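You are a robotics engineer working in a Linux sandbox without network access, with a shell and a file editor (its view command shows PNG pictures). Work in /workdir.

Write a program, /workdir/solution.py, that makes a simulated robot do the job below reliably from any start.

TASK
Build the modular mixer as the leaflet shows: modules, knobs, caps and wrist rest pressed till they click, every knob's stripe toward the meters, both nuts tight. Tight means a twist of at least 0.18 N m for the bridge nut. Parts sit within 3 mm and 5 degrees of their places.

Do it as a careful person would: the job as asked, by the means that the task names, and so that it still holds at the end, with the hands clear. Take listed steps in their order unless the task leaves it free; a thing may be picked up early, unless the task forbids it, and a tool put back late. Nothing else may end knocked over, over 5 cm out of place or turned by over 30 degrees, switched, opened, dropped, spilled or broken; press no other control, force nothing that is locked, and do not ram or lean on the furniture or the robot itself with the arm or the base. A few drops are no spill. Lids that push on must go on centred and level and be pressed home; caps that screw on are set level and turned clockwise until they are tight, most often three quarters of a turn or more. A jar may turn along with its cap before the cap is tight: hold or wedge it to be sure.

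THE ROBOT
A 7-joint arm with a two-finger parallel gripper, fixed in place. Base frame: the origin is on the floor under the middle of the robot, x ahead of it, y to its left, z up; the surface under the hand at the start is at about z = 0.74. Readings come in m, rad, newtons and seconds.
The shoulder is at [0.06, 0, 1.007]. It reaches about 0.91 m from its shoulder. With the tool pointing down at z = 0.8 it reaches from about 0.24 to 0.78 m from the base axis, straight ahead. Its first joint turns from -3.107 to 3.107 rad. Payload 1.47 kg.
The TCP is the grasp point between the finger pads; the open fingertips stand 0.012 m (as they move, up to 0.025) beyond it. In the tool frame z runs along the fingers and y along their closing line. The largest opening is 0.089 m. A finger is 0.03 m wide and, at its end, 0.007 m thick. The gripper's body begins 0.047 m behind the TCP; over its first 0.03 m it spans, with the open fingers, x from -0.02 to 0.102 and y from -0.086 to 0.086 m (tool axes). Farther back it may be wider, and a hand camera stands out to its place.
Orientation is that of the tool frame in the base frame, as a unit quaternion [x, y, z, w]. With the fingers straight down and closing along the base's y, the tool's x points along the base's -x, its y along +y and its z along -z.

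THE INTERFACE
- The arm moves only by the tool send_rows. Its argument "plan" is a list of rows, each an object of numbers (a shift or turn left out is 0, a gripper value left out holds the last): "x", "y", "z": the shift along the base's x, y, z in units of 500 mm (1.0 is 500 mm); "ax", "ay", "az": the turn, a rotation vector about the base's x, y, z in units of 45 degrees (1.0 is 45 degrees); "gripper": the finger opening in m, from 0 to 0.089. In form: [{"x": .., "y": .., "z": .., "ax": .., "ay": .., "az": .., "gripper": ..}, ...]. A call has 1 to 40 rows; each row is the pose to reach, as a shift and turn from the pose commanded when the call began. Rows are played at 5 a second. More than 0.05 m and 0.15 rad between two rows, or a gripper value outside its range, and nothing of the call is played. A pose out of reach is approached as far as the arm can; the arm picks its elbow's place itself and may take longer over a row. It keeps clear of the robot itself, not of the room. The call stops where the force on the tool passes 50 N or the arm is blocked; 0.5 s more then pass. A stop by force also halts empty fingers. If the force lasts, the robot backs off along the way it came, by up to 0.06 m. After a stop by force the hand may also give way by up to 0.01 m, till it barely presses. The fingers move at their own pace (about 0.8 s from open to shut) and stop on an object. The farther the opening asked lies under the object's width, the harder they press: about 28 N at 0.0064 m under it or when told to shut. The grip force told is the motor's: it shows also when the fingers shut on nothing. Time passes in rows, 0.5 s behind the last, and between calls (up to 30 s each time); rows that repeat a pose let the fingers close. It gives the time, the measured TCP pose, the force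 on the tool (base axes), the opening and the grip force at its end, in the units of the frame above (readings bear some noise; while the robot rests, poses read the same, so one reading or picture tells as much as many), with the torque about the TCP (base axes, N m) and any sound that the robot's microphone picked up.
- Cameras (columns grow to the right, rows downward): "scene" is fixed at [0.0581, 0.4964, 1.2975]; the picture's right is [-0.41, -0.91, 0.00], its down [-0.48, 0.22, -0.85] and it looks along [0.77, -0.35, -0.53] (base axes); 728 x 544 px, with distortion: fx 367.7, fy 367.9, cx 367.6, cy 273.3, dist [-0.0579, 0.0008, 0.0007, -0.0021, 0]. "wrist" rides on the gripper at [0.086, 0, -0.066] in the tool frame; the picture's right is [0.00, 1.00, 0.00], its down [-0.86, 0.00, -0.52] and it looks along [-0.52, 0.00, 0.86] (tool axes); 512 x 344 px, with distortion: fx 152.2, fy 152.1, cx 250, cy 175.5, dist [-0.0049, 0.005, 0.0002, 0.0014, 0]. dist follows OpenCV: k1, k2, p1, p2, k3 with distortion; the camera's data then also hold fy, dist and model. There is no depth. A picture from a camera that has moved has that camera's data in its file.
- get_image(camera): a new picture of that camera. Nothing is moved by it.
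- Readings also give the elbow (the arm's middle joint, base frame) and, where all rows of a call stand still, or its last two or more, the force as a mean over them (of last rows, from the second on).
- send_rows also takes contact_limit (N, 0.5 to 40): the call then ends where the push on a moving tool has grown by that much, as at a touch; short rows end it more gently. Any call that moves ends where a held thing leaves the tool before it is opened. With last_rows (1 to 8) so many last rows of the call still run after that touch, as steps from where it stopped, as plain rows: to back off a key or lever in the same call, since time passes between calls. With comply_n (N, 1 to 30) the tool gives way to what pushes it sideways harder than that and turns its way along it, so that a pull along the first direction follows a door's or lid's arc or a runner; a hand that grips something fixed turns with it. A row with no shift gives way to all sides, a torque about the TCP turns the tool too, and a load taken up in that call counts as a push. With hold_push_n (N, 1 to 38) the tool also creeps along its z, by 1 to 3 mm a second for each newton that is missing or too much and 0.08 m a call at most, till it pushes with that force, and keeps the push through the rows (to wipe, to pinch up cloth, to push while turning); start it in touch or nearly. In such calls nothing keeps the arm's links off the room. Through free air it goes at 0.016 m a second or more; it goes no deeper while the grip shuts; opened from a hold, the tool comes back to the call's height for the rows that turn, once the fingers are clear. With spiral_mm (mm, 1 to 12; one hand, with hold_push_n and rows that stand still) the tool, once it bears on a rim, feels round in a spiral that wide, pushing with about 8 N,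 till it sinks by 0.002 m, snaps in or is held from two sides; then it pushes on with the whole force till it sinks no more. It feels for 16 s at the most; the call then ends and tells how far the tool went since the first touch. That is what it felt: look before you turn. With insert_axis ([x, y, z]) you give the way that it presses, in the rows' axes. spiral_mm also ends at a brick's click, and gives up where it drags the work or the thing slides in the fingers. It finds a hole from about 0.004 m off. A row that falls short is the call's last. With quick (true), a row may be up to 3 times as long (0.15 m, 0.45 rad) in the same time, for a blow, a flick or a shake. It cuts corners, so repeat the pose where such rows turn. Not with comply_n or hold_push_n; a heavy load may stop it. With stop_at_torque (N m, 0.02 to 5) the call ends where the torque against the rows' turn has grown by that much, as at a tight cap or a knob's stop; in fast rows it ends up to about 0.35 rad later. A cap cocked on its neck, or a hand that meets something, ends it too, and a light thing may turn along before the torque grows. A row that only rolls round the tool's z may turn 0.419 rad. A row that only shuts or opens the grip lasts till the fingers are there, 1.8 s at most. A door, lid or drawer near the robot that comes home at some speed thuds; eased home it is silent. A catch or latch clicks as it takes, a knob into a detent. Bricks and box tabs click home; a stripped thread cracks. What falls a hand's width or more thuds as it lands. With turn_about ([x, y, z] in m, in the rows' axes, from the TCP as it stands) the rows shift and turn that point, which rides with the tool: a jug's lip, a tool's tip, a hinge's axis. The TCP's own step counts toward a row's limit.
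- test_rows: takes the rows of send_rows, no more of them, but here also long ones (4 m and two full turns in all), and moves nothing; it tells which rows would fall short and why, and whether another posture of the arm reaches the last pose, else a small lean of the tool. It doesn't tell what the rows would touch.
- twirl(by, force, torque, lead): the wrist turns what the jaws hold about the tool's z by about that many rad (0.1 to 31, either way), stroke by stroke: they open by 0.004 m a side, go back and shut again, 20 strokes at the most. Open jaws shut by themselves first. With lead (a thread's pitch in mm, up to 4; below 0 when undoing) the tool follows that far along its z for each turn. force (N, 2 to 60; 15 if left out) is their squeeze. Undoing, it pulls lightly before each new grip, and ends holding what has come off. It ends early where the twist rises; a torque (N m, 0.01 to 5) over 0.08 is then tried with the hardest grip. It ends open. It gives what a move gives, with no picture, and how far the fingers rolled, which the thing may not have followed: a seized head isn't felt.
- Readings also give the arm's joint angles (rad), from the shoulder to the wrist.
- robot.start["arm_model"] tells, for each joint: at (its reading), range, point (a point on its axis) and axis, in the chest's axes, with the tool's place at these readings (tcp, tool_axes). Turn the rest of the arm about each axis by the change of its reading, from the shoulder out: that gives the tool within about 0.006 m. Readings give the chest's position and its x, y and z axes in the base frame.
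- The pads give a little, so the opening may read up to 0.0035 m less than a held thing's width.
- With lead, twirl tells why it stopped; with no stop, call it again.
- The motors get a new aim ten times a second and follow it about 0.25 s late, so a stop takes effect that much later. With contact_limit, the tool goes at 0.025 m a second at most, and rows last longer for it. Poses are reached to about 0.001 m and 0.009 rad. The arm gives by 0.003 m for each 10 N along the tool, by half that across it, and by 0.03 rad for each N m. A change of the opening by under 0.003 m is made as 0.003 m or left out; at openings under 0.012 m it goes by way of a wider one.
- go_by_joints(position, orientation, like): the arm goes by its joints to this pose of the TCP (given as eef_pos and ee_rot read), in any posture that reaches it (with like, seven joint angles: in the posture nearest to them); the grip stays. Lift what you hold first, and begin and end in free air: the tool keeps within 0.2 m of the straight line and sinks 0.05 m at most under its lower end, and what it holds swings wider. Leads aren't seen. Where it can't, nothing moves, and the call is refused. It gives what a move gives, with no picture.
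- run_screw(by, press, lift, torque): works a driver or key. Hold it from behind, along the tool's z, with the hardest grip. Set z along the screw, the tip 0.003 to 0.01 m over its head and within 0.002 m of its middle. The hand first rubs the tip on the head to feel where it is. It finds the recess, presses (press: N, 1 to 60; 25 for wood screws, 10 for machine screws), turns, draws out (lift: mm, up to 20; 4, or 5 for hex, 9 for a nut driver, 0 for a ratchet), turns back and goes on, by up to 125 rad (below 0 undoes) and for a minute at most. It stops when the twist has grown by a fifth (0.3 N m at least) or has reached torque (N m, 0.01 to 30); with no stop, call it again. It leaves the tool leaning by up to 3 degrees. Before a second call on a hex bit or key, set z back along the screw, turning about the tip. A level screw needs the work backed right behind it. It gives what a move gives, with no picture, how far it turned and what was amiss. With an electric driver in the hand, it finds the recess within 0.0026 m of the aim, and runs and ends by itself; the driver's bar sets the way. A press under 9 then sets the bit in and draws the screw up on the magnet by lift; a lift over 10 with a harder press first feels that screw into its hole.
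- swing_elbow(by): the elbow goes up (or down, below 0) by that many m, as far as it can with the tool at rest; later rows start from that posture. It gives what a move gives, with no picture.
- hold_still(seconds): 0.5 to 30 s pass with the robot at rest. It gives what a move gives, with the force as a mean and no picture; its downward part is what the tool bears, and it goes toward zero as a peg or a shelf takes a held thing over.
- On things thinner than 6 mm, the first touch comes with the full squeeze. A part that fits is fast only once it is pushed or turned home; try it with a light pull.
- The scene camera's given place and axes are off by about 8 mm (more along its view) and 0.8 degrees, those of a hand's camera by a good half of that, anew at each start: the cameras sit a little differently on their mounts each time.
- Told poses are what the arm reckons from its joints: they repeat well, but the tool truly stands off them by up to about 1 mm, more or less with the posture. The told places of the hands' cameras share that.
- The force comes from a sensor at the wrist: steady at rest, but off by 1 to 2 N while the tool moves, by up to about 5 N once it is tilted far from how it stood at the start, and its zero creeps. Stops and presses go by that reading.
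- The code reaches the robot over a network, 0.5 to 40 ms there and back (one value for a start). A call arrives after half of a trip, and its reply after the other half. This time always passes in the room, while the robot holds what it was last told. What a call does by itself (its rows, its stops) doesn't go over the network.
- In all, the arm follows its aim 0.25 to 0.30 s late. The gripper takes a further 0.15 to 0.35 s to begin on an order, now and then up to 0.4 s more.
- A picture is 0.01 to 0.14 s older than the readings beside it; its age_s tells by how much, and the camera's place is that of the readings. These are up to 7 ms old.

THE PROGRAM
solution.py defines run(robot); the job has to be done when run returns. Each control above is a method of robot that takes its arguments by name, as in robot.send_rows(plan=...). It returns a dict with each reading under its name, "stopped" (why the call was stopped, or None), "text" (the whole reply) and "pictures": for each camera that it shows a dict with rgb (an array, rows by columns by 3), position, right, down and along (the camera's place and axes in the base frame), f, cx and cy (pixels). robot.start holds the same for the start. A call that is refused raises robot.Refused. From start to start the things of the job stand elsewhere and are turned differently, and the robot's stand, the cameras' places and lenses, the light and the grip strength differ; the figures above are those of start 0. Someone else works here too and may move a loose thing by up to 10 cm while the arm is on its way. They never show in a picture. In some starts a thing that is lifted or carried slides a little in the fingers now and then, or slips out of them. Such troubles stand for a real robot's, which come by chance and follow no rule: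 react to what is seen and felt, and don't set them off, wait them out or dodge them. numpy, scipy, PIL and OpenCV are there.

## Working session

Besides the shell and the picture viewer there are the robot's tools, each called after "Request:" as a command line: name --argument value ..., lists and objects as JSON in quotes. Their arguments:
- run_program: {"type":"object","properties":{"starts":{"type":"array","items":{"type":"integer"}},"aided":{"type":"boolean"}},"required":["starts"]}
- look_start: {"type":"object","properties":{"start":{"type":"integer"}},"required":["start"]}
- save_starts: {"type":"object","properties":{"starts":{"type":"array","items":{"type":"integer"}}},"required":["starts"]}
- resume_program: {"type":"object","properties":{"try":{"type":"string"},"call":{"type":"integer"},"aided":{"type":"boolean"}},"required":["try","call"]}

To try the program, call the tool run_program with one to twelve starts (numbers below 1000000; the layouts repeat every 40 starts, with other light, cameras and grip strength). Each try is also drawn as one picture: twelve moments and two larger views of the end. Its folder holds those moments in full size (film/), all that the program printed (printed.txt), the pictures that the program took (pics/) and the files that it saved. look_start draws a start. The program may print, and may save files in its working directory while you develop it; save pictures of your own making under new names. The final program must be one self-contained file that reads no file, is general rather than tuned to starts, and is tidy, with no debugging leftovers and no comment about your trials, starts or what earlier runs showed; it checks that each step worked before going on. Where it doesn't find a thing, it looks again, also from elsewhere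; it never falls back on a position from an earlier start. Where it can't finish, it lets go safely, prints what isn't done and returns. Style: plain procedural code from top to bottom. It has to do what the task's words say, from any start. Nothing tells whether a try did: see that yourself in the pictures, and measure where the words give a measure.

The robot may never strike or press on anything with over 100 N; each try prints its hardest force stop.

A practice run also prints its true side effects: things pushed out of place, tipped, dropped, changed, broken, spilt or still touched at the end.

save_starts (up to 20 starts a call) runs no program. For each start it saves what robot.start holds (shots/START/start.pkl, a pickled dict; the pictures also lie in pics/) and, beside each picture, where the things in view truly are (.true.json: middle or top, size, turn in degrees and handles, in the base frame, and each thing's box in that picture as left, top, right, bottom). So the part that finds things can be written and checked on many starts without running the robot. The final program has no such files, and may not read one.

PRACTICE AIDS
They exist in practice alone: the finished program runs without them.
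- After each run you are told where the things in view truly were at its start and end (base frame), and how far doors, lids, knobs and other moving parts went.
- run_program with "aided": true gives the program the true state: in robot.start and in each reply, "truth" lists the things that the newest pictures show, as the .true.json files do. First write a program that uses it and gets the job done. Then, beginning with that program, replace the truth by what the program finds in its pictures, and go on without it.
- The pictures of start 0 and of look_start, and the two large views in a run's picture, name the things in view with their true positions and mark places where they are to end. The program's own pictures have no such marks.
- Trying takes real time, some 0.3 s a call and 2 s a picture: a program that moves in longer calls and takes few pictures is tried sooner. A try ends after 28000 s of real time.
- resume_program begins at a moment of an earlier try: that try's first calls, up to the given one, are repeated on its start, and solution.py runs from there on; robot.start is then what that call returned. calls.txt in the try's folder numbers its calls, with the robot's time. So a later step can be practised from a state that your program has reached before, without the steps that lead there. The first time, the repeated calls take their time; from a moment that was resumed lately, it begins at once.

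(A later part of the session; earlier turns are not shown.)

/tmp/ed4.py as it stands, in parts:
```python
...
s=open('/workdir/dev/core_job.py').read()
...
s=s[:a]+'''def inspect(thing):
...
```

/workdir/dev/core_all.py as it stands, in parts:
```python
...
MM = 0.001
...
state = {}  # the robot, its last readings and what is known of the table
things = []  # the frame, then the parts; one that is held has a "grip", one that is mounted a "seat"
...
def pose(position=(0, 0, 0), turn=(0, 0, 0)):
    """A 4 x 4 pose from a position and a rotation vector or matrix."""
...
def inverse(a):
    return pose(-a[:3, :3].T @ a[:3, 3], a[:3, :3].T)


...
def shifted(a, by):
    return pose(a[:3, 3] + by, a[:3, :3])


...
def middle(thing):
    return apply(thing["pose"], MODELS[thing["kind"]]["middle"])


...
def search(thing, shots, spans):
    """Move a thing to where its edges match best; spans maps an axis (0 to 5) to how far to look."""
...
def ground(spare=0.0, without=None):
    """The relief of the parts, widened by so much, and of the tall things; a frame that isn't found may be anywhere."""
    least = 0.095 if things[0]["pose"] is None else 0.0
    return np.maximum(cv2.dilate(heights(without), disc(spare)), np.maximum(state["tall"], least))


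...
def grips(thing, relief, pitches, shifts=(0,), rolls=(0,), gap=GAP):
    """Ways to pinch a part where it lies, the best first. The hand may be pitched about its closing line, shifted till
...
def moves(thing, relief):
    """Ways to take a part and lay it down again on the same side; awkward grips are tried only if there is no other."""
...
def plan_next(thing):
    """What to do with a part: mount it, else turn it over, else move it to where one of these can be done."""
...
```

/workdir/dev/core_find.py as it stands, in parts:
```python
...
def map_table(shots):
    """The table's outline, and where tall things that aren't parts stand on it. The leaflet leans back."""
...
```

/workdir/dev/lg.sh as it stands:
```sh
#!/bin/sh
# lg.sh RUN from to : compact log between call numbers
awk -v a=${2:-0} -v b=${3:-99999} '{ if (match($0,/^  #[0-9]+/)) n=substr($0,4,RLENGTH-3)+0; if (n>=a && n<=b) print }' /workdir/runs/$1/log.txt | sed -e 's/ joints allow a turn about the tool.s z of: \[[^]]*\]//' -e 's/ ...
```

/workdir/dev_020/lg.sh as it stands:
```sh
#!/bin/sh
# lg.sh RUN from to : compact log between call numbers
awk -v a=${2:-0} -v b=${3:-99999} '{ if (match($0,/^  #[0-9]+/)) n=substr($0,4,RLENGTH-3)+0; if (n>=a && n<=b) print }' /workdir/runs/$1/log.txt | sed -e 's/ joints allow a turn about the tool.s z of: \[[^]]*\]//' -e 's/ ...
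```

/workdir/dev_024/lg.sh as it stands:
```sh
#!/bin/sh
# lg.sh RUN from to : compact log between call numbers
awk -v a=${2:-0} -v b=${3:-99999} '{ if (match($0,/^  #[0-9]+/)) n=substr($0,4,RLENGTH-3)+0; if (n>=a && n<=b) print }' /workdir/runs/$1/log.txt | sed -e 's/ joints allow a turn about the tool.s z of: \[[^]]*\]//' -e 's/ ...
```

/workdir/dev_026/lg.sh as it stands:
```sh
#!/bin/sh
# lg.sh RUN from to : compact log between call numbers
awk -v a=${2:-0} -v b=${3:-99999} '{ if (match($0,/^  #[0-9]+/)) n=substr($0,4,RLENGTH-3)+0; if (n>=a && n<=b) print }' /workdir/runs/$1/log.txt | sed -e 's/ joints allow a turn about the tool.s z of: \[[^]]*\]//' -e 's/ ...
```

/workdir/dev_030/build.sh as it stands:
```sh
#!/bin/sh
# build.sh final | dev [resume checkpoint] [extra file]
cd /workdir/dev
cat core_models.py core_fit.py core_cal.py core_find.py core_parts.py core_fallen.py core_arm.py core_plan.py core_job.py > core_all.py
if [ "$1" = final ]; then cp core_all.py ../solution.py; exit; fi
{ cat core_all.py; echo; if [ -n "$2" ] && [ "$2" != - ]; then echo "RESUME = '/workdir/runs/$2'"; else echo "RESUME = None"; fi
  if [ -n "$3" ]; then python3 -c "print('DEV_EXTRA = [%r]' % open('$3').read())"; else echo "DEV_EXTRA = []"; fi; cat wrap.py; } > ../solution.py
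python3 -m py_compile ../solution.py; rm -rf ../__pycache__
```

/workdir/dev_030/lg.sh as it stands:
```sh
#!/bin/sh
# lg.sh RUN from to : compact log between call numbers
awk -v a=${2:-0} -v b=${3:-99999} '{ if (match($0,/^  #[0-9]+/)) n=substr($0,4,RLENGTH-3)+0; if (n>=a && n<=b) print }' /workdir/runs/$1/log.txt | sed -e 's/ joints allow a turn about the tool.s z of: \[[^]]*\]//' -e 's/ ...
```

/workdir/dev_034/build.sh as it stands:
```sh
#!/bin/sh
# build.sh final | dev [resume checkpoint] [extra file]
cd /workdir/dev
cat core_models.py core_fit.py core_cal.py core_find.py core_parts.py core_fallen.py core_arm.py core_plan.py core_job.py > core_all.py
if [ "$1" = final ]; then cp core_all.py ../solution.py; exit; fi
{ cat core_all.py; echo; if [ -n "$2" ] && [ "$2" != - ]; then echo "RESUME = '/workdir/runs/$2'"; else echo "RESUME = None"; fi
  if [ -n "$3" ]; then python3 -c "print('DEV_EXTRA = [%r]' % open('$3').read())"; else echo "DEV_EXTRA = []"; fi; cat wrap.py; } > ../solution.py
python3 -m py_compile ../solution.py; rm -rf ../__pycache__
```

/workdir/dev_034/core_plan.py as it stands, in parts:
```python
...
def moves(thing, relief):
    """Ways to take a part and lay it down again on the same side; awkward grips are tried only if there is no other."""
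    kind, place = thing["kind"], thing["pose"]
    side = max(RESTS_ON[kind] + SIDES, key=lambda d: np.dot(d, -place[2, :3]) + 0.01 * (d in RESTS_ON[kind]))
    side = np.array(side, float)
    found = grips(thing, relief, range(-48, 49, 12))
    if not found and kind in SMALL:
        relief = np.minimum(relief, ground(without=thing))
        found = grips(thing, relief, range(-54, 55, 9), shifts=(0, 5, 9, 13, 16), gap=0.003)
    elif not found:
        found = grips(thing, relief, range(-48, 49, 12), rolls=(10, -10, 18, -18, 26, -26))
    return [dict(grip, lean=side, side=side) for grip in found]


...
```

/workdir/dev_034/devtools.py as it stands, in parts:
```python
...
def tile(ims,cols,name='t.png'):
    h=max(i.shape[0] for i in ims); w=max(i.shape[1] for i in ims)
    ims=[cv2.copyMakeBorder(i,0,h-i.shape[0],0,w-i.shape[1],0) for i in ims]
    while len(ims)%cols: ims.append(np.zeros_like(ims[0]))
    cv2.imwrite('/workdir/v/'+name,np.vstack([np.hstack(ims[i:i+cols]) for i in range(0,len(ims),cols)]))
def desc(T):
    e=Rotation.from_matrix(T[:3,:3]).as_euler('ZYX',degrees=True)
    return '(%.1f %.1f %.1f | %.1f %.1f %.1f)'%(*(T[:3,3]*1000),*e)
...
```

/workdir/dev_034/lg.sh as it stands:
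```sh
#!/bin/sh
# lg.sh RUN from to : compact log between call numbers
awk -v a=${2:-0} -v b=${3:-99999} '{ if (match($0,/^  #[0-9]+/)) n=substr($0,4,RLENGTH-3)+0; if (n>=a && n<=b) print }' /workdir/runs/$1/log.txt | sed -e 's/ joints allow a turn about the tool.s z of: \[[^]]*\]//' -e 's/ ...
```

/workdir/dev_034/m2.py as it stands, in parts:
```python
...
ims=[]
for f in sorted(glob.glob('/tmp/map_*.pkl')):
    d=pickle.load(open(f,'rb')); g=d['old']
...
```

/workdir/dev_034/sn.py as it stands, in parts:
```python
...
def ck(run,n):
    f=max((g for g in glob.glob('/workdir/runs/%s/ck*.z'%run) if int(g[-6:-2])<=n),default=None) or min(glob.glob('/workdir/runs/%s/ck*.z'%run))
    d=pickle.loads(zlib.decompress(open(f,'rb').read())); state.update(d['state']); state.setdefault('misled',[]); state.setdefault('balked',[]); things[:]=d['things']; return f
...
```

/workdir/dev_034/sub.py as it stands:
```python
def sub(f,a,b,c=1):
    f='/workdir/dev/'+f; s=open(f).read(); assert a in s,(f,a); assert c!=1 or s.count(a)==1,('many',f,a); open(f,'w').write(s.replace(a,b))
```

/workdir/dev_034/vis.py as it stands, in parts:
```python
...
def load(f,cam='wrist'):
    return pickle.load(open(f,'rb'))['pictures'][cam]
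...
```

```bash
cd /workdir && export OMP_NUM_THREADS=1 && cat > dev/st2.py <<'E'
exec(open('/workdir/dev/sn.py').read())
cases=[('032_start259','cap',(770.4,-51,740),(166.5,0,0)),('034_start276','nut',(736.3,-411.4,746.4),(-17,0,-49.3)),('030_start241','knob',(789.9,238.2,740),(-86,0,0)),('034_start274','cap',(748.9,-70.5,756),(-92.5,0,-180)),('034_start276','rest',(718,464,740),(-65.2,0,0)),('034_start276','cap',(832.5,-212.4,740),(-31.2,0,0))]
for run,kind,p,e in cases:
    ck(run,0); d=pickle.load(open('/tmp/map_%s.pkl'%run,'rb'))
    table_outline=lambda s:d['top']; top_view=lambda s,h:(np.float32(d['tint']),d['seen'],np.float32(d['least'])); map_table(None)
    t=next(t for t in things if t['kind']==kind)
    for u in things[1:]: u['pose']=None; u['tries']=99
    t['pose']=pose(np.array(p)*MM,Rotation.from_euler('ZYX',e,degrees=True).as_matrix())
    g=ground(); tall=state['tall'].copy(); m=middle(t)
    a=len(moves(t,g)); state['tall']=tall*0; b=len(moves(t,ground())); state['tall']=tall
    c=len(grips(t,g,range(-54,55,9),rolls=(10,-10,18,-18,26,-26)))
    fr=things[0]['pose']; things[0]['pose']=shifted(fr,(0,2,0)); nf=len(moves(t,ground())); things[0]['pose']=fr
    print(kind,p,'moves',a,'without tall',b,'without frame',nf,'rolled',c,'rel frame',desc(inverse(fr)@t['pose']), 'plan',bool(plan_next(t)))
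E
python3 dev/st2.py
```

```text
cap (770.4, -51, 740) moves 0 without tall 0 without frame 20 rolled 0 rel frame (137.4 -60.1 0.0 | 160.6 0.0 0.0) plan False
nut (736.3, -411.4, 746.4) moves 0 without tall 0 without frame 0 rolled 10 rel frame (413.4 149.6 6.4 | 75.8 0.0 -49.3) plan False
knob (789.9, 238.2, 740) moves 0 without tall 46 without frame 0 rolled 0 rel frame (-187.5 313.5 -0.0 | 4.0 0.0 -0.0) plan False
cap (748.9, -70.5, 756) moves 0 without tall 10 without frame 4 rolled 0 rel frame (72.3 160.0 16.0 | -5.4 -0.0 180.0) plan False
rest (718, 464, 740) moves 0 without tall 0 without frame 0 rolled 0 rel frame (-460.0 89.0 0.0 | 27.6 0.0 -0.0) plan False
cap (832.5, -212.4, 740) moves 0 without tall 7 without frame 0 rolled 0 rel frame (210.0 236.1 0.0 | 61.6 0.0 -0.0) plan False
```

```bash
cd /workdir/dev && export OMP_NUM_THREADS=1 && python3 - <<'E'
exec(open('/workdir/dev/sub.py').read())
sub('core_plan.py','''    elif not found:
        found = grips(thing, relief, range(-48, 49, 12), rolls=''','''    if not found:
        found = grips(thing, relief, range(-48, 49, 12), rolls=''')
E
cd /workdir; sh dev/build.sh dev; cat > dev/m3.py <<'E'
exec(open('/workdir/dev/sn.py').read())
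ims=[]
for f in sorted(glob.glob('/tmp/map_*.pkl')):
    d=pickle.load(open(f,'rb'))
    table_outline=lambda s:d['top']; top_view=lambda s,h:(np.float32(d['tint']),d['seen'],np.float32(d['least'])); map_table(None); g=state['tall']
    im=cv2.applyColorMap(np.uint8(np.clip(np.sqrt(g/0.3),0,1)*255),cv2.COLORMAP_JET); im[~d['top']&(g==0)]=0
    im=im[::-1,::-1][20:330,50:850].copy(); im=cv2.resize(im,None,fx=0.25,fy=0.25,interpolation=cv2.INTER_AREA); cv2.putText(im,f[-7:-4],(5,72),0,0.4,(255,255,255),1); ims.append(im)
tile(ims,6)
E
python3 dev/m3.py
```

```text
(no output)
```

View /workdir/v/t.png

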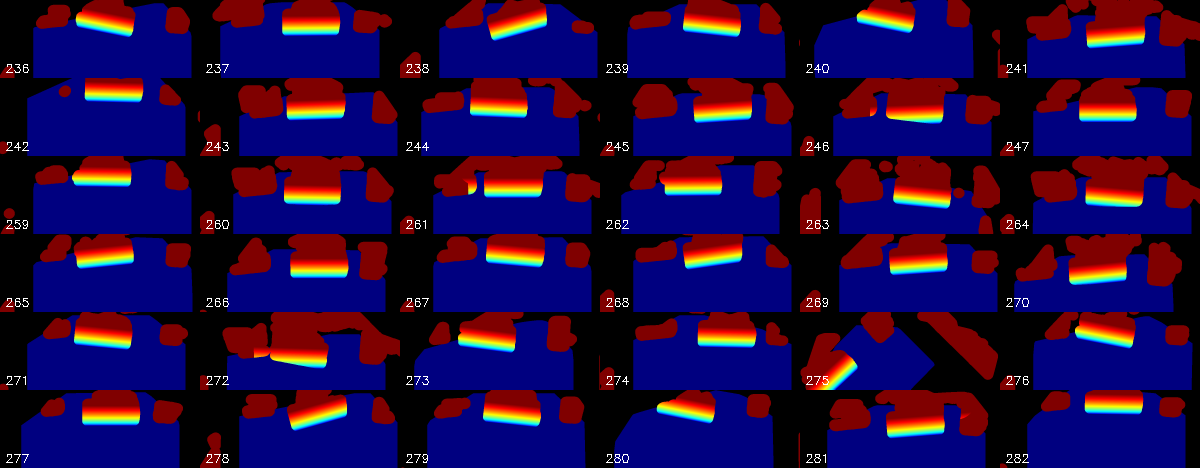

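Request:
run_program --starts '[271,274,283,284,285,286,287,288,289,290,291,292]' --aided false

```text
start 271: the program ran to its end; ended at 1927 s after 761 calls; force stops 0; side effects: none; picture: runs/035_start271/film.png
truly, at the start (base frame, m): mixer frame middle [0.578, 0.05, 0.783], turned -90.0 degrees; meter bridge middle [0.664, -0.257, 0.755], turned -94.0 degrees; microphone module middle [0.653, 0.545, 0.761], turned -117.0 degrees; guitar module middle [0.514, 0.241, 0.761], turned -90.0 degrees; line module middle [0.621, 0.421, 0.761], turned 84.0 degrees; master module middle [0.597, 0.337, 0.768], turned -89.0 degrees; push-on knob middle [0.543, -0.297, 0.749], turned 86.0 degrees; push-on knob middle [0.421, -0.071, 0.749], turned 125.0 degrees; push-on knob middle [0.571, -0.166, 0.749], turned 12.0 degrees; push-on knob middle [0.73, -0.225, 0.749], turned 33.0 degrees; push-on knob middle [0.437, -0.21, 0.749], turned -26.0 degrees; push-on knob middle [0.719, -0.135, 0.749], turned -32.0 degrees; push-on knob middle [0.588, -0.373, 0.749], turned 18.0 degrees; push-on knob middle [0.494, -0.43, 0.749], turned -21.0 degrees; fader cap middle [0.475, -0.298, 0.748], turned 159.0 degrees; fader cap middle [0.404, -0.003, 0.748], turned 35.0 degrees
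truly, at the end (base frame, m): mixer frame middle [0.578, 0.05, 0.783], turned -90.0 degrees; meter bridge middle [0.681, 0.051, 0.8], turned -90.0 degrees; microphone module middle [0.575, 0.116, 0.776], turned -90.0 degrees; guitar module middle [0.575, 0.072, 0.776], turned -90.0 degrees; line module middle [0.575, 0.028, 0.776], turned -90.0 degrees; master module middle [0.575, -0.016, 0.776], turned -90.0 degrees; push-on knob middle [0.637, 0.116, 0.795], turned -90.0 degrees; push-on knob middle [0.637, -0.016, 0.795], turned -90.0 degrees; push-on knob middle [0.637, 0.028, 0.795], turned -90.0 degrees; push-on knob middle [0.637, 0.072, 0.795], turned -89.0 degrees; push-on knob middle [0.603, 0.028, 0.795], turned -89.0 degrees; push-on knob middle [0.603, -0.016, 0.795], turned -89.0 degrees; push-on knob middle [0.603, 0.072, 0.795], turned -89.0 degrees; push-on knob middle [0.603, 0.116, 0.795], turned -90.0 degrees; fader cap middle [0.517, 0.072, 0.793], turned -89.0 degrees; fader cap middle [0.517, 0.116, 0.793], turned 91.0 degrees
The mixer is built.
calls 761 lost mod123 mod158 cap460 nut562 miss

start 274: the program ran to its end; ended at 1521 s after 554 calls; force stops 0; side effects: none; picture: runs/035_start274/film.png
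truly, at the start (base frame, m): mixer frame middle [0.586, -0.007, 0.783], turned -87.0 degrees; meter bridge middle [0.713, -0.377, 0.755], turned 97.0 degrees; microphone module middle [0.585, 0.338, 0.761], turned 92.0 degrees; guitar module middle [0.626, 0.175, 0.761], turned -100.0 degrees; line module middle [0.623, 0.484, 0.761], turned -93.0 degrees; master module middle [0.633, 0.263, 0.768], turned -91.0 degrees; push-on knob middle [0.451, -0.287, 0.749], turned 10.0 degrees; push-on knob middle [0.545, -0.35, 0.749], turned 68.0 degrees; push-on knob middle [0.427, -0.201, 0.749], turned 56.0 degrees; push-on knob middle [0.545, -0.211, 0.749], turned -161.0 degrees; push-on knob middle [0.411, 0.102, 0.749], turned -17.0 degrees; push-on knob middle [0.715, -0.156, 0.749], turned 1.0 degrees; push-on knob middle [0.406, 0.047, 0.749], turned -116.0 degrees; push-on knob middle [0.549, -0.496, 0.749], turned 112.0 degrees; fader cap middle [0.622, -0.299, 0.748], turned 57.0 degrees; fader cap middle [0.705, -0.214, 0.748], turned -169.0 degrees
truly, at the end (base frame, m): mixer frame middle [0.586, -0.007, 0.783], turned -87.0 degrees; meter bridge middle [0.689, -0.001, 0.8], turned -87.0 degrees; microphone module middle [0.58, 0.059, 0.776], turned -87.0 degrees; guitar module middle [0.582, 0.015, 0.776], turned -87.0 degrees; line module middle [0.584, -0.029, 0.776], turned -87.0 degrees; master module middle [0.587, -0.073, 0.776], turned -87.0 degrees; push-on knob middle [0.646, -0.025, 0.795], turned -87.0 degrees; push-on knob middle [0.644, 0.018, 0.795], turned -86.0 degrees; push-on knob middle [0.649, -0.069, 0.795], turned -87.0 degrees; push-on knob middle [0.642, 0.063, 0.795], turned -87.0 degrees; push-on knob middle [0.612,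 -0.027, 0.795], turned -88.0 degrees; push-on knob middle [0.615, -0.071, 0.795], turned -87.0 degrees; push-on knob middle [0.608, 0.061, 0.795], turned -87.0 degrees; push-on knob middle [0.61, 0.017, 0.795], turned -86.0 degrees; fader cap middle [0.524, 0.012, 0.793], turned 93.0 degrees; fader cap middle [0.522, 0.056, 0.793], turned -87.0 degrees
The mixer is built.
calls 554 lost mod90 nut471 nut517 miss

start 283: the program ran to its end; ended at 1472 s after 513 calls; force stops 0; side effects: none; picture: runs/035_start283/film.png
truly, at the start (base frame, m): mixer frame middle [0.507, -0.057, 0.783], turned -167.0 degrees; meter bridge middle [0.57, -0.33, 0.755], turned -88.0 degrees; microphone module middle [0.51, 0.284, 0.768], turned -81.0 degrees; guitar module middle [0.522, 0.141, 0.768], turned -96.0 degrees; line module middle [0.567, 0.416, 0.761], turned 100.0 degrees; master module middle [0.505, 0.21, 0.768], turned -90.0 degrees; push-on knob middle [0.314, -0.152, 0.749], turned -155.0 degrees; push-on knob middle [0.321, -0.495, 0.749], turned 31.0 degrees; push-on knob middle [0.362, -0.262, 0.749], turned 86.0 degrees; push-on knob middle [0.373, -0.408, 0.749], turned 53.0 degrees; push-on knob middle [0.303, 0.049, 0.749], turned 113.0 degrees; push-on knob middle [0.63, -0.301, 0.749], turned 37.0 degrees; push-on knob middle [0.296, -0.427, 0.749], turned 60.0 degrees; push-on knob middle [0.517, -0.439, 0.749], turned 121.0 degrees; fader cap middle [0.538, -0.507, 0.748], turned 113.0 degrees; fader cap middle [0.569, -0.462, 0.748], turned 91.0 degrees
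truly, at the end (base frame, m): mixer frame middle [0.507, -0.057, 0.783], turned -167.0 degrees; meter bridge middle [0.53, -0.157, 0.8], turned -167.0 degrees; microphone module middle [0.57, -0.039, 0.776], turned -167.0 degrees; guitar module middle [0.528, -0.049, 0.776], turned -167.0 degrees; line module middle [0.485, -0.059, 0.776], turned -167.0 degrees; master module middle [0.442, -0.069, 0.776], turned -167.0 degrees; push-on knob middle [0.456, -0.13, 0.795], turned -167.0 degrees; push-on knob middle [0.584, -0.1, 0.795], turned -167.0 degrees; push-on knob middle [0.499, -0.12, 0.795], turned -167.0 degrees; push-on knob middle [0.541, -0.11, 0.795], turned -167.0 degrees; push-on knob middle [0.448, -0.096, 0.795], turned -167.0 degrees; push-on knob middle [0.491, -0.086, 0.795], turned -167.0 degrees; push-on knob middle [0.577, -0.066, 0.795], turned -167.0 degrees; push-on knob middle [0.534, -0.077, 0.795], turned -167.0 degrees; fader cap middle [0.472, -0.003, 0.793], turned -169.0 degrees; fader cap middle [0.515, 0.007, 0.793], turned -167.0 degrees
The mixer is built.
calls 513 lost miss

start 284: the program ran to its end; ended at 1307 s after 481 calls; force stops 0; side effects: none; picture: runs/035_start284/film.png
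truly, at the start (base frame, m): mixer frame middle [0.542, 0.113, 0.783], turned -88.0 degrees; meter bridge middle [0.672, -0.237, 0.755], turned -95.0 degrees; microphone module middle [0.618, 0.432, 0.768], turned -93.0 degrees; guitar module middle [0.567, 0.286, 0.768], turned -85.0 degrees; line module middle [0.504, 0.569, 0.761], turned 70.0 degrees; master module middle [0.577, 0.36, 0.768], turned -94.0 degrees; push-on knob middle [0.55, -0.07, 0.749], turned 46.0 degrees; push-on knob middle [0.616, -0.068, 0.749], turned 48.0 degrees; push-on knob middle [0.602, -0.359, 0.749], turned 77.0 degrees; push-on knob middle [0.529, -0.407, 0.749], turned -96.0 degrees; push-on knob middle [0.382, 0.142, 0.749], turned 20.0 degrees; push-on knob middle [0.559, -0.242, 0.749], turned 117.0 degrees; push-on knob middle [0.429, -0.245, 0.749], turned 69.0 degrees; push-on knob middle [0.374, 0.015, 0.749], turned 180.0 degrees; fader cap middle [0.559, -0.16, 0.748], turned 57.0 degrees; fader cap middle [0.498, -0.153, 0.748], turned -152.0 degrees
truly, at the end (base frame, m): mixer frame middle [0.542, 0.113, 0.783], turned -88.0 degrees; meter bridge middle [0.645, 0.117, 0.8], turned -87.0 degrees; microphone module middle [0.537, 0.179, 0.776], turned -87.0 degrees; guitar module middle [0.539, 0.135, 0.776], turned -87.0 degrees; line module middle [0.541, 0.091, 0.776], turned -88.0 degrees; master module middle [0.543, 0.047, 0.776], turned -88.0 degrees; push-on knob middle [0.605, 0.049, 0.795], turned -87.0 degrees; push-on knob middle [0.603, 0.093, 0.795], turned -88.0 degrees; push-on knob middle [0.599, 0.181, 0.795], turned -87.0 degrees; push-on knob middle [0.601, 0.137, 0.795], turned -88.0 degrees; push-on knob middle [0.571, 0.048, 0.795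], turned -88.0 degrees; push-on knob middle [0.567, 0.136, 0.795], turned -87.0 degrees; push-on knob middle [0.569, 0.092, 0.795], turned -87.0 degrees; push-on knob middle [0.565, 0.18, 0.795], turned -89.0 degrees; fader cap middle [0.481, 0.132, 0.793], turned 94.0 degrees; fader cap middle [0.479, 0.176, 0.793], turned -87.0 degrees
The mixer is built.
calls 481 lost miss

start 285: the program ran to its end; ended at 1309 s after 478 calls; force stops 0; side effects: none; picture: runs/035_start285/film.png
truly, at the start (base frame, m): mixer frame middle [0.478, 0.0, 0.783], turned -90.0 degrees; meter bridge middle [0.43, -0.346, 0.755], turned -87.0 degrees; microphone module middle [0.595, 0.339, 0.761], turned 92.0 degrees; guitar module middle [0.54, 0.179, 0.768], turned -100.0 degrees; line module middle [0.585, 0.446, 0.761], turned 98.0 degrees; master module middle [0.505, 0.26, 0.768], turned -90.0 degrees; push-on knob middle [0.493, -0.439, 0.749], turned -117.0 degrees; push-on knob middle [0.357, -0.185, 0.749], turned 108.0 degrees; push-on knob middle [0.369, -0.373, 0.749], turned -161.0 degrees; push-on knob middle [0.577, -0.481, 0.749], turned 70.0 degrees; push-on knob middle [0.302, -0.316, 0.749], turned -25.0 degrees; push-on knob middle [0.557, -0.175, 0.749], turned 12.0 degrees; push-on knob middle [0.314, -0.057, 0.749], turned -123.0 degrees; push-on knob middle [0.491, -0.281, 0.749], turned 160.0 degrees; fader cap middle [0.409, -0.56, 0.748], turned 151.0 degrees; fader cap middle [0.323, -0.25, 0.748], turned -12.0 degrees
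truly, at the end (base frame, m): mixer frame middle [0.478, 0.0, 0.783], turned -90.0 degrees; meter bridge middle [0.581, -0.001, 0.8], turned -90.0 degrees; microphone module middle [0.475, 0.066, 0.776], turned -90.0 degrees; guitar module middle [0.475, 0.022, 0.776], turned -90.0 degrees; line module middle [0.475, -0.022, 0.776], turned -90.0 degrees; master module middle [0.475, -0.066, 0.776], turned -90.0 degrees; push-on knob middle [0.537, -0.022, 0.795], turned -91.0 degrees; push-on knob middle [0.537, 0.066, 0.795], turned -90.0 degrees; push-on knob middle [0.537, 0.021, 0.795], turned -90.0 degrees; push-on knob middle [0.537, -0.066, 0.795], turned -90.0 degrees; push-on knob middle [0.503, -0.066, 0.795], turned -91.0 degrees; push-on knob middle [0.503, 0.022, 0.795], turned -91.0 degrees; push-on knob middle [0.503, 0.066, 0.795], turned -91.0 degrees; push-on knob middle [0.503, -0.022, 0.795], turned -90.0 degrees; fader cap middle [0.417, 0.022, 0.793], turned -90.0 degrees; fader cap middle [0.417, 0.066, 0.793], turned 90.0 degrees
The mixer is built.
calls 478 lost miss

start 286: the program ran to its end; ended at 1328 s after 492 calls; force stops 0; side effects: none; picture: runs/035_start286/film.png
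truly, at the start (base frame, m): mixer frame middle [0.478, 0.0, 0.783], turned -90.0 degrees; meter bridge middle [0.653, -0.315, 0.755], turned -177.0 degrees; microphone module middle [0.565, 0.341, 0.768], turned -95.0 degrees; guitar module middle [0.472, 0.183, 0.761], turned -98.0 degrees; line module middle [0.511, 0.452, 0.761], turned -101.0 degrees; master module middle [0.505, 0.26, 0.768], turned -90.0 degrees; push-on knob middle [0.479, -0.229, 0.749], turned 91.0 degrees; push-on knob middle [0.451, -0.356, 0.749], turned -68.0 degrees; push-on knob middle [0.67, -0.097, 0.749], turned -10.0 degrees; push-on knob middle [0.641, -0.035, 0.749], turned -89.0 degrees; push-on knob middle [0.359, -0.486, 0.749], turned -151.0 degrees; push-on knob middle [0.29, -0.245, 0.749], turned 137.0 degrees; push-on knob middle [0.429, -0.542, 0.749], turned 90.0 degrees; push-on knob middle [0.42, -0.221, 0.749], turned -121.0 degrees; fader cap middle [0.625, -0.23, 0.748], turned -44.0 degrees; fader cap middle [0.334, -0.189, 0.748], turned -47.0 degrees
truly, at the end (base frame, m): mixer frame middle [0.478, 0.0, 0.783], turned -90.0 degrees; meter bridge middle [0.581, 0.0, 0.8], turned -90.0 degrees; microphone module middle [0.475, 0.066, 0.776], turned -90.0 degrees; guitar module middle [0.475, 0.022, 0.776], turned -91.0 degrees; line module middle [0.475, -0.022, 0.776], turned -90.0 degrees; master module middle [0.475, -0.066, 0.776], turned -90.0 degrees; push-on knob middle [0.537, 0.021, 0.795], turned -90.0 degrees; push-on knob middle [0.537, -0.022, 0.795], turned -90.0 degrees; push-on knob middle [0.537, 0.066, 0.795], turned -91.0 degrees; push-on knob middle [0.537, -0.066, 0.795], turned -90.0 degrees; push-on knob middle [0.503, 0.022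, 0.795], turned -90.0 degrees; push-on knob middle [0.503, 0.066, 0.795], turned -90.0 degrees; push-on knob middle [0.503, -0.066, 0.795], turned -90.0 degrees; push-on knob middle [0.503, -0.022, 0.795], turned -90.0 degrees; fader cap middle [0.417, 0.066, 0.793], turned 90.0 degrees; fader cap middle [0.417, -0.022, 0.793], turned -90.0 degrees
The mixer is built.
calls 492 lost miss

start 287: the program ran to its end; ended at 1281 s after 460 calls; force stops 0; side effects: none; picture: runs/035_start287/film.png
truly, at the start (base frame, m): mixer frame middle [0.548, -0.044, 0.783], turned -101.0 degrees; meter bridge middle [0.56, -0.331, 0.755], turned 10.0 degrees; microphone module middle [0.527, 0.359, 0.768], turned -73.0 degrees; guitar module middle [0.592, 0.189, 0.768], turned -93.0 degrees; line module middle [0.66, 0.496, 0.761], turned 96.0 degrees; master module middle [0.565, 0.264, 0.768], turned -85.0 degrees; push-on knob middle [0.397, -0.364, 0.749], turned -163.0 degrees; push-on knob middle [0.369, -0.163, 0.749], turned 4.0 degrees; push-on knob middle [0.376, -0.486, 0.749], turned -163.0 degrees; push-on knob middle [0.349, -0.048, 0.749], turned 121.0 degrees; push-on knob middle [0.352, -0.347, 0.749], turned -137.0 degrees; push-on knob middle [0.553, -0.504, 0.749], turned 108.0 degrees; push-on knob middle [0.394, -0.32, 0.749], turned -179.0 degrees; push-on knob middle [0.446, -0.221, 0.749], turned -28.0 degrees; fader cap middle [0.381, -0.223, 0.748], turned -81.0 degrees; fader cap middle [0.7, -0.305, 0.748], turned -4.0 degrees
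truly, at the end (base frame, m): mixer frame middle [0.548, -0.044, 0.783], turned -101.0 degrees; meter bridge middle [0.649, -0.064, 0.8], turned -101.0 degrees; microphone module middle [0.558, 0.022, 0.776], turned -101.0 degrees; guitar module middle [0.55, -0.022, 0.776], turned -101.0 degrees; line module middle [0.541, -0.065, 0.776], turned -101.0 degrees; master module middle [0.533, -0.108, 0.776], turned -101.0 degrees; push-on knob middle [0.611, -0.033, 0.795], turned -101.0 degrees; push-on knob middle [0.594, -0.12, 0.795], turned -101.0 degrees; push-on knob middle [0.602, -0.076, 0.795], turned -100.0 degrees; push-on knob middle [0.619, 0.01, 0.795], turned -98.0 degrees; push-on knob middle [0.569, -0.07, 0.795], turned -100.0 degrees; push-on knob middle [0.577, -0.027, 0.795], turned -100.0 degrees; push-on knob middle [0.586, 0.016, 0.795], turned -100.0 degrees; push-on knob middle [0.561, -0.113, 0.795], turned -102.0 degrees; fader cap middle [0.493, -0.011, 0.793], turned -101.0 degrees; fader cap middle [0.501, 0.033, 0.793], turned 78.0 degrees
The mixer is built.
calls 460 lost miss

start 288: the program ran to its end; ended at 1353 s after 484 calls; force stops 0; side effects: none; picture: runs/035_start288/film.png
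truly, at the start (base frame, m): mixer frame middle [0.584, 0.063, 0.783], turned -88.0 degrees; meter bridge middle [0.583, -0.17, 0.755], turned -171.0 degrees; microphone module middle [0.672, 0.464, 0.761], turned 25.0 degrees; guitar module middle [0.585, 0.228, 0.768], turned -90.0 degrees; line module middle [0.467, 0.491, 0.761], turned 103.0 degrees; master module middle [0.535, 0.307, 0.768], turned -86.0 degrees; push-on knob middle [0.447, -0.13, 0.749], turned -2.0 degrees; push-on knob middle [0.624, -0.432, 0.749], turned 22.0 degrees; push-on knob middle [0.42, -0.246, 0.749], turned -44.0 degrees; push-on knob middle [0.436, -0.197, 0.749], turned 30.0 degrees; push-on knob middle [0.554, -0.096, 0.749], turned -172.0 degrees; push-on knob middle [0.665, -0.237, 0.749], turned 81.0 degrees; push-on knob middle [0.674, -0.289, 0.749], turned -119.0 degrees; push-on knob middle [0.442, -0.409, 0.749], turned 60.0 degrees; fader cap middle [0.474, -0.321, 0.748], turned 152.0 degrees; fader cap middle [0.543, -0.238, 0.748], turned 122.0 degrees
truly, at the end (base frame, m): mixer frame middle [0.584, 0.063, 0.783], turned -88.0 degrees; meter bridge middle [0.688, 0.065, 0.8], turned -88.0 degrees; microphone module middle [0.58, 0.128, 0.776], turned -88.0 degrees; guitar module middle [0.581, 0.084, 0.776], turned -88.0 degrees; line module middle [0.582, 0.04, 0.776], turned -88.0 degrees; master module middle [0.584, -0.004, 0.776], turned -88.0 degrees; push-on knob middle [0.646, -0.002, 0.795], turned -89.0 degrees; push-on knob middle [0.642, 0.13, 0.795], turned -88.0 degrees; push-on knob middle [0.643, 0.086, 0.795], turned -88.0 degrees; push-on knob middle [0.644, 0.042, 0.795], turned -88.0 degrees; push-on knob middle [0.608, 0.129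, 0.795], turned -88.0 degrees; push-on knob middle [0.609, 0.085, 0.795], turned -89.0 degrees; push-on knob middle [0.61, 0.041, 0.795], turned -88.0 degrees; push-on knob middle [0.612, -0.003, 0.795], turned -88.0 degrees; fader cap middle [0.522, 0.127, 0.793], turned -88.0 degrees; fader cap middle [0.526, -0.005, 0.793], turned 92.0 degrees
The mixer is built.
calls 484 lost miss

start 289: the program ran to its end; ended at 1370 s after 488 calls; force stops 0; side effects: none; picture: runs/035_start289/film.png
truly, at the start (base frame, m): mixer frame middle [0.491, 0.107, 0.783], turned 90.0 degrees; meter bridge middle [0.599, -0.155, 0.755], turned -111.0 degrees; microphone module middle [0.592, 0.458, 0.761], turned -82.0 degrees; guitar module middle [0.508, 0.276, 0.768], turned -87.0 degrees; line module middle [0.428, 0.578, 0.761], turned 120.0 degrees; master module middle [0.5, 0.361, 0.761], turned 87.0 degrees; push-on knob middle [0.376, -0.167, 0.749], turned -110.0 degrees; push-on knob middle [0.471, -0.266, 0.749], turned -1.0 degrees; push-on knob middle [0.325, -0.122, 0.749], turned -51.0 degrees; push-on knob middle [0.453, -0.164, 0.749], turned -79.0 degrees; push-on knob middle [0.353, -0.274, 0.749], turned 99.0 degrees; push-on knob middle [0.287, 0.238, 0.749], turned 94.0 degrees; push-on knob middle [0.345, -0.046, 0.749], turned -16.0 degrees; push-on knob middle [0.521, -0.383, 0.749], turned 62.0 degrees; fader cap middle [0.357, -0.397, 0.748], turned 98.0 degrees; fader cap middle [0.303, 0.103, 0.748], turned -115.0 degrees
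truly, at the end (base frame, m): mixer frame middle [0.491, 0.107, 0.783], turned 90.0 degrees; meter bridge middle [0.388, 0.108, 0.8], turned 90.0 degrees; microphone module middle [0.493, 0.041, 0.776], turned 90.0 degrees; guitar module middle [0.493, 0.085, 0.776], turned 90.0 degrees; line module middle [0.493, 0.129, 0.776], turned 90.0 degrees; master module middle [0.494, 0.173, 0.776], turned 90.0 degrees; push-on knob middle [0.431, 0.085, 0.795], turned 90.0 degrees; push-on knob middle [0.431, 0.041, 0.795], turned 90.0 degrees; push-on knob middle [0.431, 0.129, 0.795], turned 89.0 degrees; push-on knob middle [0.432, 0.173, 0.795], turned 90.0 degrees; push-on knob middle [0.465, 0.041, 0.795], turned 90.0 degrees; push-on knob middle [0.465, 0.129, 0.795], turned 90.0 degrees; push-on knob middle [0.466, 0.173, 0.795], turned 90.0 degrees; push-on knob middle [0.465, 0.085, 0.795], turned 87.0 degrees; fader cap middle [0.551, 0.04, 0.793], turned 90.0 degrees; fader cap middle [0.552, 0.172, 0.793], turned -90.0 degrees
The mixer is built.
calls 488 lost miss

start 290: the program ran to its end; ended at 917 s after 427 calls; force stops 0; side effects: mk carton was pushed out of place; picture: runs/035_start290/film.png
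truly, at the start (base frame, m): mixer frame middle [0.447, 0.016, 0.783], turned -90.0 degrees; meter bridge middle [0.613, -0.254, 0.755], turned -177.0 degrees; microphone module middle [0.472, 0.361, 0.768], turned -89.0 degrees; guitar module middle [0.429, 0.174, 0.768], turned -89.0 degrees; line module middle [0.433, 0.512, 0.761], turned 28.0 degrees; master module middle [0.427, 0.272, 0.768], turned -106.0 degrees; push-on knob middle [0.448, -0.229, 0.749], turned -38.0 degrees; push-on knob middle [0.35, -0.476, 0.749], turned 18.0 degrees; push-on knob middle [0.457, -0.304, 0.749], turned -62.0 degrees; push-on knob middle [0.439, -0.369, 0.749], turned -85.0 degrees; push-on knob middle [0.405, -0.138, 0.749], turned 46.0 degrees; push-on knob middle [0.615, -0.102, 0.749], turned 69.0 degrees; push-on knob middle [0.554, -0.203, 0.749], turned -29.0 degrees; push-on knob middle [0.249, -0.01, 0.749], turned 49.0 degrees; fader cap middle [0.321, -0.192, 0.748], turned -71.0 degrees; fader cap middle [0.284, -0.12, 0.748], turned -173.0 degrees
truly, at the end (base frame, m): mixer frame middle [0.448, 0.016, 0.783], turned -90.0 degrees; meter bridge middle [0.643, 0.016, 0.757], turned -119.0 degrees; microphone module middle [0.445, 0.082, 0.776], turned -90.0 degrees; guitar module middle [0.445, 0.038, 0.776], turned -90.0 degrees; line module middle [0.445, -0.006, 0.776], turned -90.0 degrees; master module middle [0.445, -0.05, 0.776], turned -90.0 degrees; push-on knob middle [0.507, -0.05, 0.795], turned -89.0 degrees; push-on knob middle [0.507, 0.081, 0.795], turned -90.0 degrees; push-on knob middle [0.507, -0.006, 0.795], turned -89.0 degrees; push-on knob middle [0.507, 0.038, 0.795], turned -90.0 degrees; push-on knob middle [0.473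, -0.05, 0.795], turned -89.0 degrees; push-on knob middle [0.473, 0.081, 0.795], turned -90.0 degrees; push-on knob middle [0.473, 0.038, 0.795], turned -91.0 degrees; push-on knob middle [0.473, -0.006, 0.796], turned -90.0 degrees; fader cap middle [0.387, -0.05, 0.793], turned -92.0 degrees; fader cap middle [0.387, 0.082, 0.793], turned -90.0 degrees
Stopped: a bridge can't be found or mounted
Not in place: bridge, rest, gold nut, gold nut
calls 427 lost bri392 miss

start 291: the program ran to its end; ended at 1384 s after 500 calls; force stops 0; side effects: none; picture: runs/035_start291/film.png
truly, at the start (base frame, m): mixer frame middle [0.485, 0.121, 0.783], turned -88.0 degrees; meter bridge middle [0.535, -0.192, 0.755], turned -96.0 degrees; microphone module middle [0.576, 0.449, 0.761], turned -99.0 degrees; guitar module middle [0.494, 0.283, 0.768], turned -89.0 degrees; line module middle [0.502, 0.622, 0.761], turned -135.0 degrees; master module middle [0.549, 0.362, 0.768], turned -85.0 degrees; push-on knob middle [0.328, 0.028, 0.749], turned 38.0 degrees; push-on knob middle [0.593, -0.211, 0.749], turned -73.0 degrees; push-on knob middle [0.469, -0.122, 0.749], turned -121.0 degrees; push-on knob middle [0.613, -0.066, 0.749], turned 24.0 degrees; push-on knob middle [0.387, -0.094, 0.749], turned -3.0 degrees; push-on knob middle [0.712, -0.183, 0.749], turned -98.0 degrees; push-on knob middle [0.38, -0.267, 0.749], turned 66.0 degrees; push-on knob middle [0.311, -0.154, 0.749], turned 157.0 degrees; fader cap middle [0.503, -0.04, 0.748], turned 160.0 degrees; fader cap middle [0.41, -0.404, 0.748], turned 70.0 degrees
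truly, at the end (base frame, m): mixer frame middle [0.485, 0.121, 0.783], turned -88.0 degrees; meter bridge middle [0.588, 0.125, 0.8], turned -88.0 degrees; microphone module middle [0.481, 0.187, 0.776], turned -88.0 degrees; guitar module middle [0.482, 0.143, 0.776], turned -89.0 degrees; line module middle [0.483, 0.099, 0.776], turned -89.0 degrees; master module middle [0.484, 0.055, 0.776], turned -89.0 degrees; push-on knob middle [0.546, 0.056, 0.795], turned -89.0 degrees; push-on knob middle [0.543, 0.189, 0.795], turned -87.0 degrees; push-on knob middle [0.544, 0.144, 0.795], turned -88.0 degrees; push-on knob middle [0.545, 0.101, 0.795], turned -89.0 degrees; push-on knob middle [0.512, 0.056, 0.795], turned -88.0 degrees; push-on knob middle [0.511, 0.1, 0.795], turned -88.0 degrees; push-on knob middle [0.51, 0.144, 0.795], turned -88.0 degrees; push-on knob middle [0.509, 0.188, 0.795], turned -89.0 degrees; fader cap middle [0.423, 0.185, 0.793], turned -88.0 degrees; fader cap middle [0.425, 0.098, 0.793], turned 92.0 degrees
The mixer is built.
calls 500 lost miss

start 292: the program ran to its end; ended at 1387 s after 511 calls; force stops 0; side effects: none; picture: runs/035_start292/film.png
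truly, at the start (base frame, m): mixer frame middle [0.486, -0.006, 0.783], turned -93.0 degrees; meter bridge middle [0.613, -0.224, 0.755], turned -10.0 degrees; microphone module middle [0.542, 0.342, 0.768], turned -87.0 degrees; guitar module middle [0.485, 0.176, 0.768], turned -79.0 degrees; line module middle [0.46, 0.516, 0.761], turned -45.0 degrees; master module middle [0.666, 0.262, 0.761], turned -91.0 degrees; push-on knob middle [0.365, -0.411, 0.749], turned -165.0 degrees; push-on knob middle [0.363, -0.156, 0.749], turned -26.0 degrees; push-on knob middle [0.528, -0.365, 0.749], turned 19.0 degrees; push-on knob middle [0.702, -0.342, 0.749], turned 167.0 degrees; push-on knob middle [0.473, -0.177, 0.749], turned 0.0 degrees; push-on knob middle [0.664, -0.099, 0.749], turned -4.0 degrees; push-on knob middle [0.54, -0.454, 0.749], turned -119.0 degrees; push-on knob middle [0.626, -0.349, 0.749], turned -18.0 degrees; fader cap middle [0.386, -0.467, 0.748], turned 161.0 degrees; fader cap middle [0.458, -0.512, 0.748], turned 40.0 degrees
truly, at the end (base frame, m): mixer frame middle [0.487, -0.006, 0.783], turned -93.0 degrees; meter bridge middle [0.589, -0.011, 0.8], turned -93.0 degrees; microphone module middle [0.488, 0.06, 0.776], turned -93.0 degrees; guitar module middle [0.485, 0.016, 0.776], turned -93.0 degrees; line module middle [0.483, -0.028, 0.776], turned -93.0 degrees; master module middle [0.481, -0.072, 0.776], turned -93.0 degrees; push-on knob middle [0.549, 0.056, 0.795], turned -94.0 degrees; push-on knob middle [0.543, -0.075, 0.795], turned -94.0 degrees; push-on knob middle [0.545, -0.032, 0.795], turned -93.0 degrees; push-on knob middle [0.547, 0.013, 0.795], turned -93.0 degrees; push-on knob middle [0.509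, -0.073, 0.795], turned -93.0 degrees; push-on knob middle [0.511, -0.03, 0.795], turned -93.0 degrees; push-on knob middle [0.516, 0.058, 0.795], turned -94.0 degrees; push-on knob middle [0.513, 0.014, 0.795], turned -93.0 degrees; fader cap middle [0.43, 0.063, 0.793], turned -93.0 degrees; fader cap middle [0.427, 0.019, 0.793], turned 86.0 degrees
The mixer is built.
calls 511 lost mod34 miss
```

```bash
cd /workdir; dev/lg.sh 035_start290 380 410 190 | head -50; grep -n 'stopped\|heard\|blocked' runs/035_start290/log.txt | grep -v 'TOUCH\|snap' | cut -c1-230 | head; python3 - <<'E'
import re,numpy as np
for l in open('/workdir/runs/035_start290/log.txt'):
    m=re.search(r'F\[(\S+) (\S+) (\S+)\]',l)
    if m and 'hold_push' not in l and np.linalg.norm([float(x) for x in m.groups()[:2]])>2: print(l[:170].strip())
E
```

```text
#380 10{cl3} t790 p[385.9 -6.2 815.9] F[-1.6 0.7 1.1] Tz-0.01 w16.0 g28 stopped in row 9: TOUCH
above 2.3
#381 6{hp12} t792 p[385.6 -5.9 814.5] F[-5.4 1.3 12.8] Tz-0.02 w16.0 g29 heard: snap
FEED cap16.white True
#382 3 t794 p[385.7 -5.9 814.5] F[-1.0 0.6 -0.4] Tz-0.01 w25.2 g0
#383 4 t795 p[385.6 -6.0 850.0] F[-1.3 0.6 -0.7] Tz-0.01 w25.2 g0
PRESS cap16.white True : snap
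ADVANCE bridge17.None tries 0 call 383
#384 21 t800 p[571.2 -234.9 854.5] F[-1.0 0.6 -0.4] Tz0.00 w88.8 g0
confirm @385 bridge17.None True 0.94 (612.8 -254.4 740.0|-177.2 0.0 -0.0) moved 0.0 
inspect bridge17.None (612.8 -254.4 740.0|-177.2 0.0 -0.0) 
PLAN bridge17.None cost 0.00 w36 tilt 0 spin 0.5 seat (0.0 103.0 45.0|0.0 0.0 0.0) 0.3s
#386 9 t804 p[613.2 -254.4 811.2] F[-0.7 0.4 -0.4] Tz0.00 w82.7 g0
confirm @387 bridge17.None True 0.96 (613.2 -254.3 740.0|-177.3 0.0 -0.0) moved 0.4 
#388 2 t806 p[613.8 -253.4 811.3] F[-1.1 0.3 -0.3] Tz0.00 w48.1 g0
#389 2 t807 p[613.5 -253.2 805.3] F[-0.8 0.3 -0.2] Tz0.00 w48.1 g0
#390 7{cl6} t808 p[613.8 -253.7 776.5] F[-0.8 0.6 -0.1] Tz0.00 w48.1 g0
#391 3 t810 p[613.6 -253.7 776.5] F[-3.4 0.9 5.4] Tz-0.03 w35.9 g28
#392 22 t815 p[558.1 12.2 880.6] F[7.5 -6.1 4.6] Tz-0.81 w47.7 g28
LOSE bridge17.None (559.8 11.7 844.1|-91.9 0.7 2.7) call 392 by ['advance', 'mount', 'line_up', 'still_held']
#393 3 t817 p[550.0 16.0 873.4] F[-0.9 0.6 -0.5] Tz0.00 w56.1 g0
#394 3 t818 p[550.1 16.8 923.6] F[-0.9 0.6 -0.3] Tz0.00 w56.1 g0
lined False 
RECOVER ['bridge17.None'] call 394
#395 10 t822 p[561.2 8.0 900.1] F[-1.0 0.5 -0.2] Tz0.00 w88.8 g0
#397 22 t827 p[554.4 12.0 900.4] F[-0.9 0.5 -0.6] Tz0.00 w88.8 g0
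#399 22 t832 p[561.5 16.9 900.0] F[-0.9 0.6 -0.5] Tz-0.01 w88.8 g0
FOUND 3s mount (-3.4 -1.9 -2.0|-0.1 0.5 -0.1) missing []
frame0.None (446.7 15.4 740.0|-90.0 0.0 -0.0) 
bridge17.None (638.7 17.5 741.3|-117.7 0.9 -1.1) 
#401 15 t845 p[591.0 51.8 849.0] F[-2.1 0.3 1.2] Tz-0.03 w88.8 g0
confirm @402 bridge17.None True 0.81 (638.9 17.1 739.3|-117.6 0.0 -0.0) moved 0.0 
inspect bridge17.None (638.9 17.1 739.3|-117.6 0.0 -0.0) 
ADVANCE bridge17.None tries 2 call 402
#403 6 t848 p[594.0 54.0 848.5] F[-3.3 1.0 3.0] Tz0.02 w89.2 g1
confirm @404 bridge17.None True 0.78 (640.8 16.7 739.3|-118.6 0.0 -0.0) moved 0.0 
inspect bridge17.None (640.8 16.7 739.3|-118.6 0.0 -0.0) 
PLAN none bridge17.None
CLEAR None
ADVANCE bridge17.None tries 3 call 404
#405 6 t853 p[598.1 55.9 859.1] F[-2.6 1.4 2.8] Tz0.03 w89.2 g1
confirm @406 bridge17.None True 0.78 (641.3 16.7 739.3|-118.8 0.0 -0.0) moved 0.3 
inspect bridge17.None (641.3 16.7 739.3|-118.8 0.0 -0.0) 
PLAN none bridge17.None
CLEAR None
ADVANCE bridge17.None tries 4 call 406
#407 10 t859 p[582.5 38.5 844.1] F[-1.0 1.1 0.0] Tz-0.04 w88.8 g0
confirm @408 bridge17.None True 0.81 (641.0 16.3 739.3|-118.9 0.0 -0.0) moved 0.0 
inspect bridge17.None (641.0 16.3 739.3|-118.9 0.0 -0.0) 
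PLAN none bridge17.None
#94 22 t218 p[398.2 491.0 812.8] F[-0.9 2.1 0.1] Tz-0.23 w54.8 g0 j7 1.12 j3 -0.9 J1.9,0.7,-0.9,2.2,-0.3,-0.2 joints allow a turn about the tool's z of: [3.491, -5.061]
#96 2 t220 p[399.0 491.6 812.9] F[-1.0 2.2 0.0] Tz-0.24 w19.5 g0 j7 1.12 j3 -0.9 J1.9,0.7,-0.9,2.2,-0.3,-0.2 joints allow a turn about the tool's z of: [3.491, -5.061]
#97 2 t221 p[399.3 491.3 810.0] F[-0.9 2.1 0.2] Tz-0.23 w19.5 g0 j7 1.12 j3 -0.9 J1.9,0.7,-0.9,2.2,-0.3,-0.2 joints allow a turn about the tool's z of: [3.491, -5.236]
#98 8{'contact_limit': 6} t223 p[399.4 491.0 778.0] F[-1.0 2.0 0.1] Tz-0.22 w19.5 g0 j7 1.14 j3 -0.9 J1.8,0.8,-0.9,2.2,-0.3,-0.2 joints allow a turn about the tool's z
#99 3 t225 p[399.4 490.9 777.9] F[-0.9 2.1 0.3] Tz-0.24 w8.0 g28 j7 1.14 j3 -0.9 J1.8,0.8,-0.9,2.2,-0.3,-0.2 joints allow a turn about the tool's z of: [3.665, -5.934]
#160 3 t349 p[473.4 83.4 815.4] F[2.3 0.9 -0.4] Tz-0.02 w26.5 g0 j7 -1.60 j3 0.5 J-0.3,0.1,0.5,2.4,-0.2,0.6 joints allow a turn about the tool's z of: [4.712, -1.396]
#391 3 t810 p[613.6 -253.7 776.5] F[-3.4 0.9 5.4] Tz-0.03 w35.9 g28 j7 -0.26 j3 0.4 J-0.7,0.7,0.4,1.6,-0.4,0.9 joints allow a turn about the tool's z of: [4.014, -3.142
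#392 22 t815 p[558.1 12.2 880.6] F[7.5 -6.1 4.6] Tz-0.81 w47.7 g28 j7 -1.31 j3 0.9 J-0.9,0.3,0.9,2.1,-0.3,0.8 joints allow a turn about the tool's z of: [4.538, -2.269]
#401 15 t845 p[591.0 51.8 849.0] F[-2.1 0.3 1.2] Tz-0.03 w88.8 g0 j7 1.21 j3 0.6 J-0.5,0.3,0.6,2.1,-0.3,0.6 joints allow a turn about the tool's z of: [2.094, -4.712]
#403 6 t848 p[594.0 54.0 848.5] F[-3.3 1.0 3.0] Tz0.02 w89.2 g1 j7 1.28 j3 0.6 J-0.5,0.3,0.6,2.1,-0.3,0.6 joints allow a turn about the tool's z of: [1.92, -4.887]
#405 6 t853 p[598.1 55.9 859.1] F[-2.6 1.4 2.8] Tz0.03 w89.2 g1 j7 1.35 j3 0.6 J-0.5,0.3,0.6,2.1,-0.3,0.6 joints allow a turn about the tool's z of: [1.92, -4.887]
#421 6 t899 p[594.4 52.2 847.8] F[-2.3 0.8 1.0] Tz-0.02 w89.2 g0 j7 1.24 j3 0.6 J-0.5,0.3,0.6,2.1,-0.3,0.6 joints allow a turn about the tool's z of: [1.92, -4.712]
#423 6 t904 p[596.7 53.8 853.3] F[-2.2 1.0 2.1] Tz-0.01 w89.2 g0 j7 1.30 j3 0.6 J-0.5,0.3,0.6,2.1,-0.3,0.6 joints allow a turn about the tool's z of: [1.92, -4.887]
#425 6 t910 p[599.8 56.2 861.1] F[-2.8 1.0 2.3] Tz0.01 w89.2 g1 j7 1.38 j3 0.6 J-0.5,0.3,0.6,2.1,-0.3,0.6 joints allow a turn about the tool's z of: [1.745, -4.887]
```

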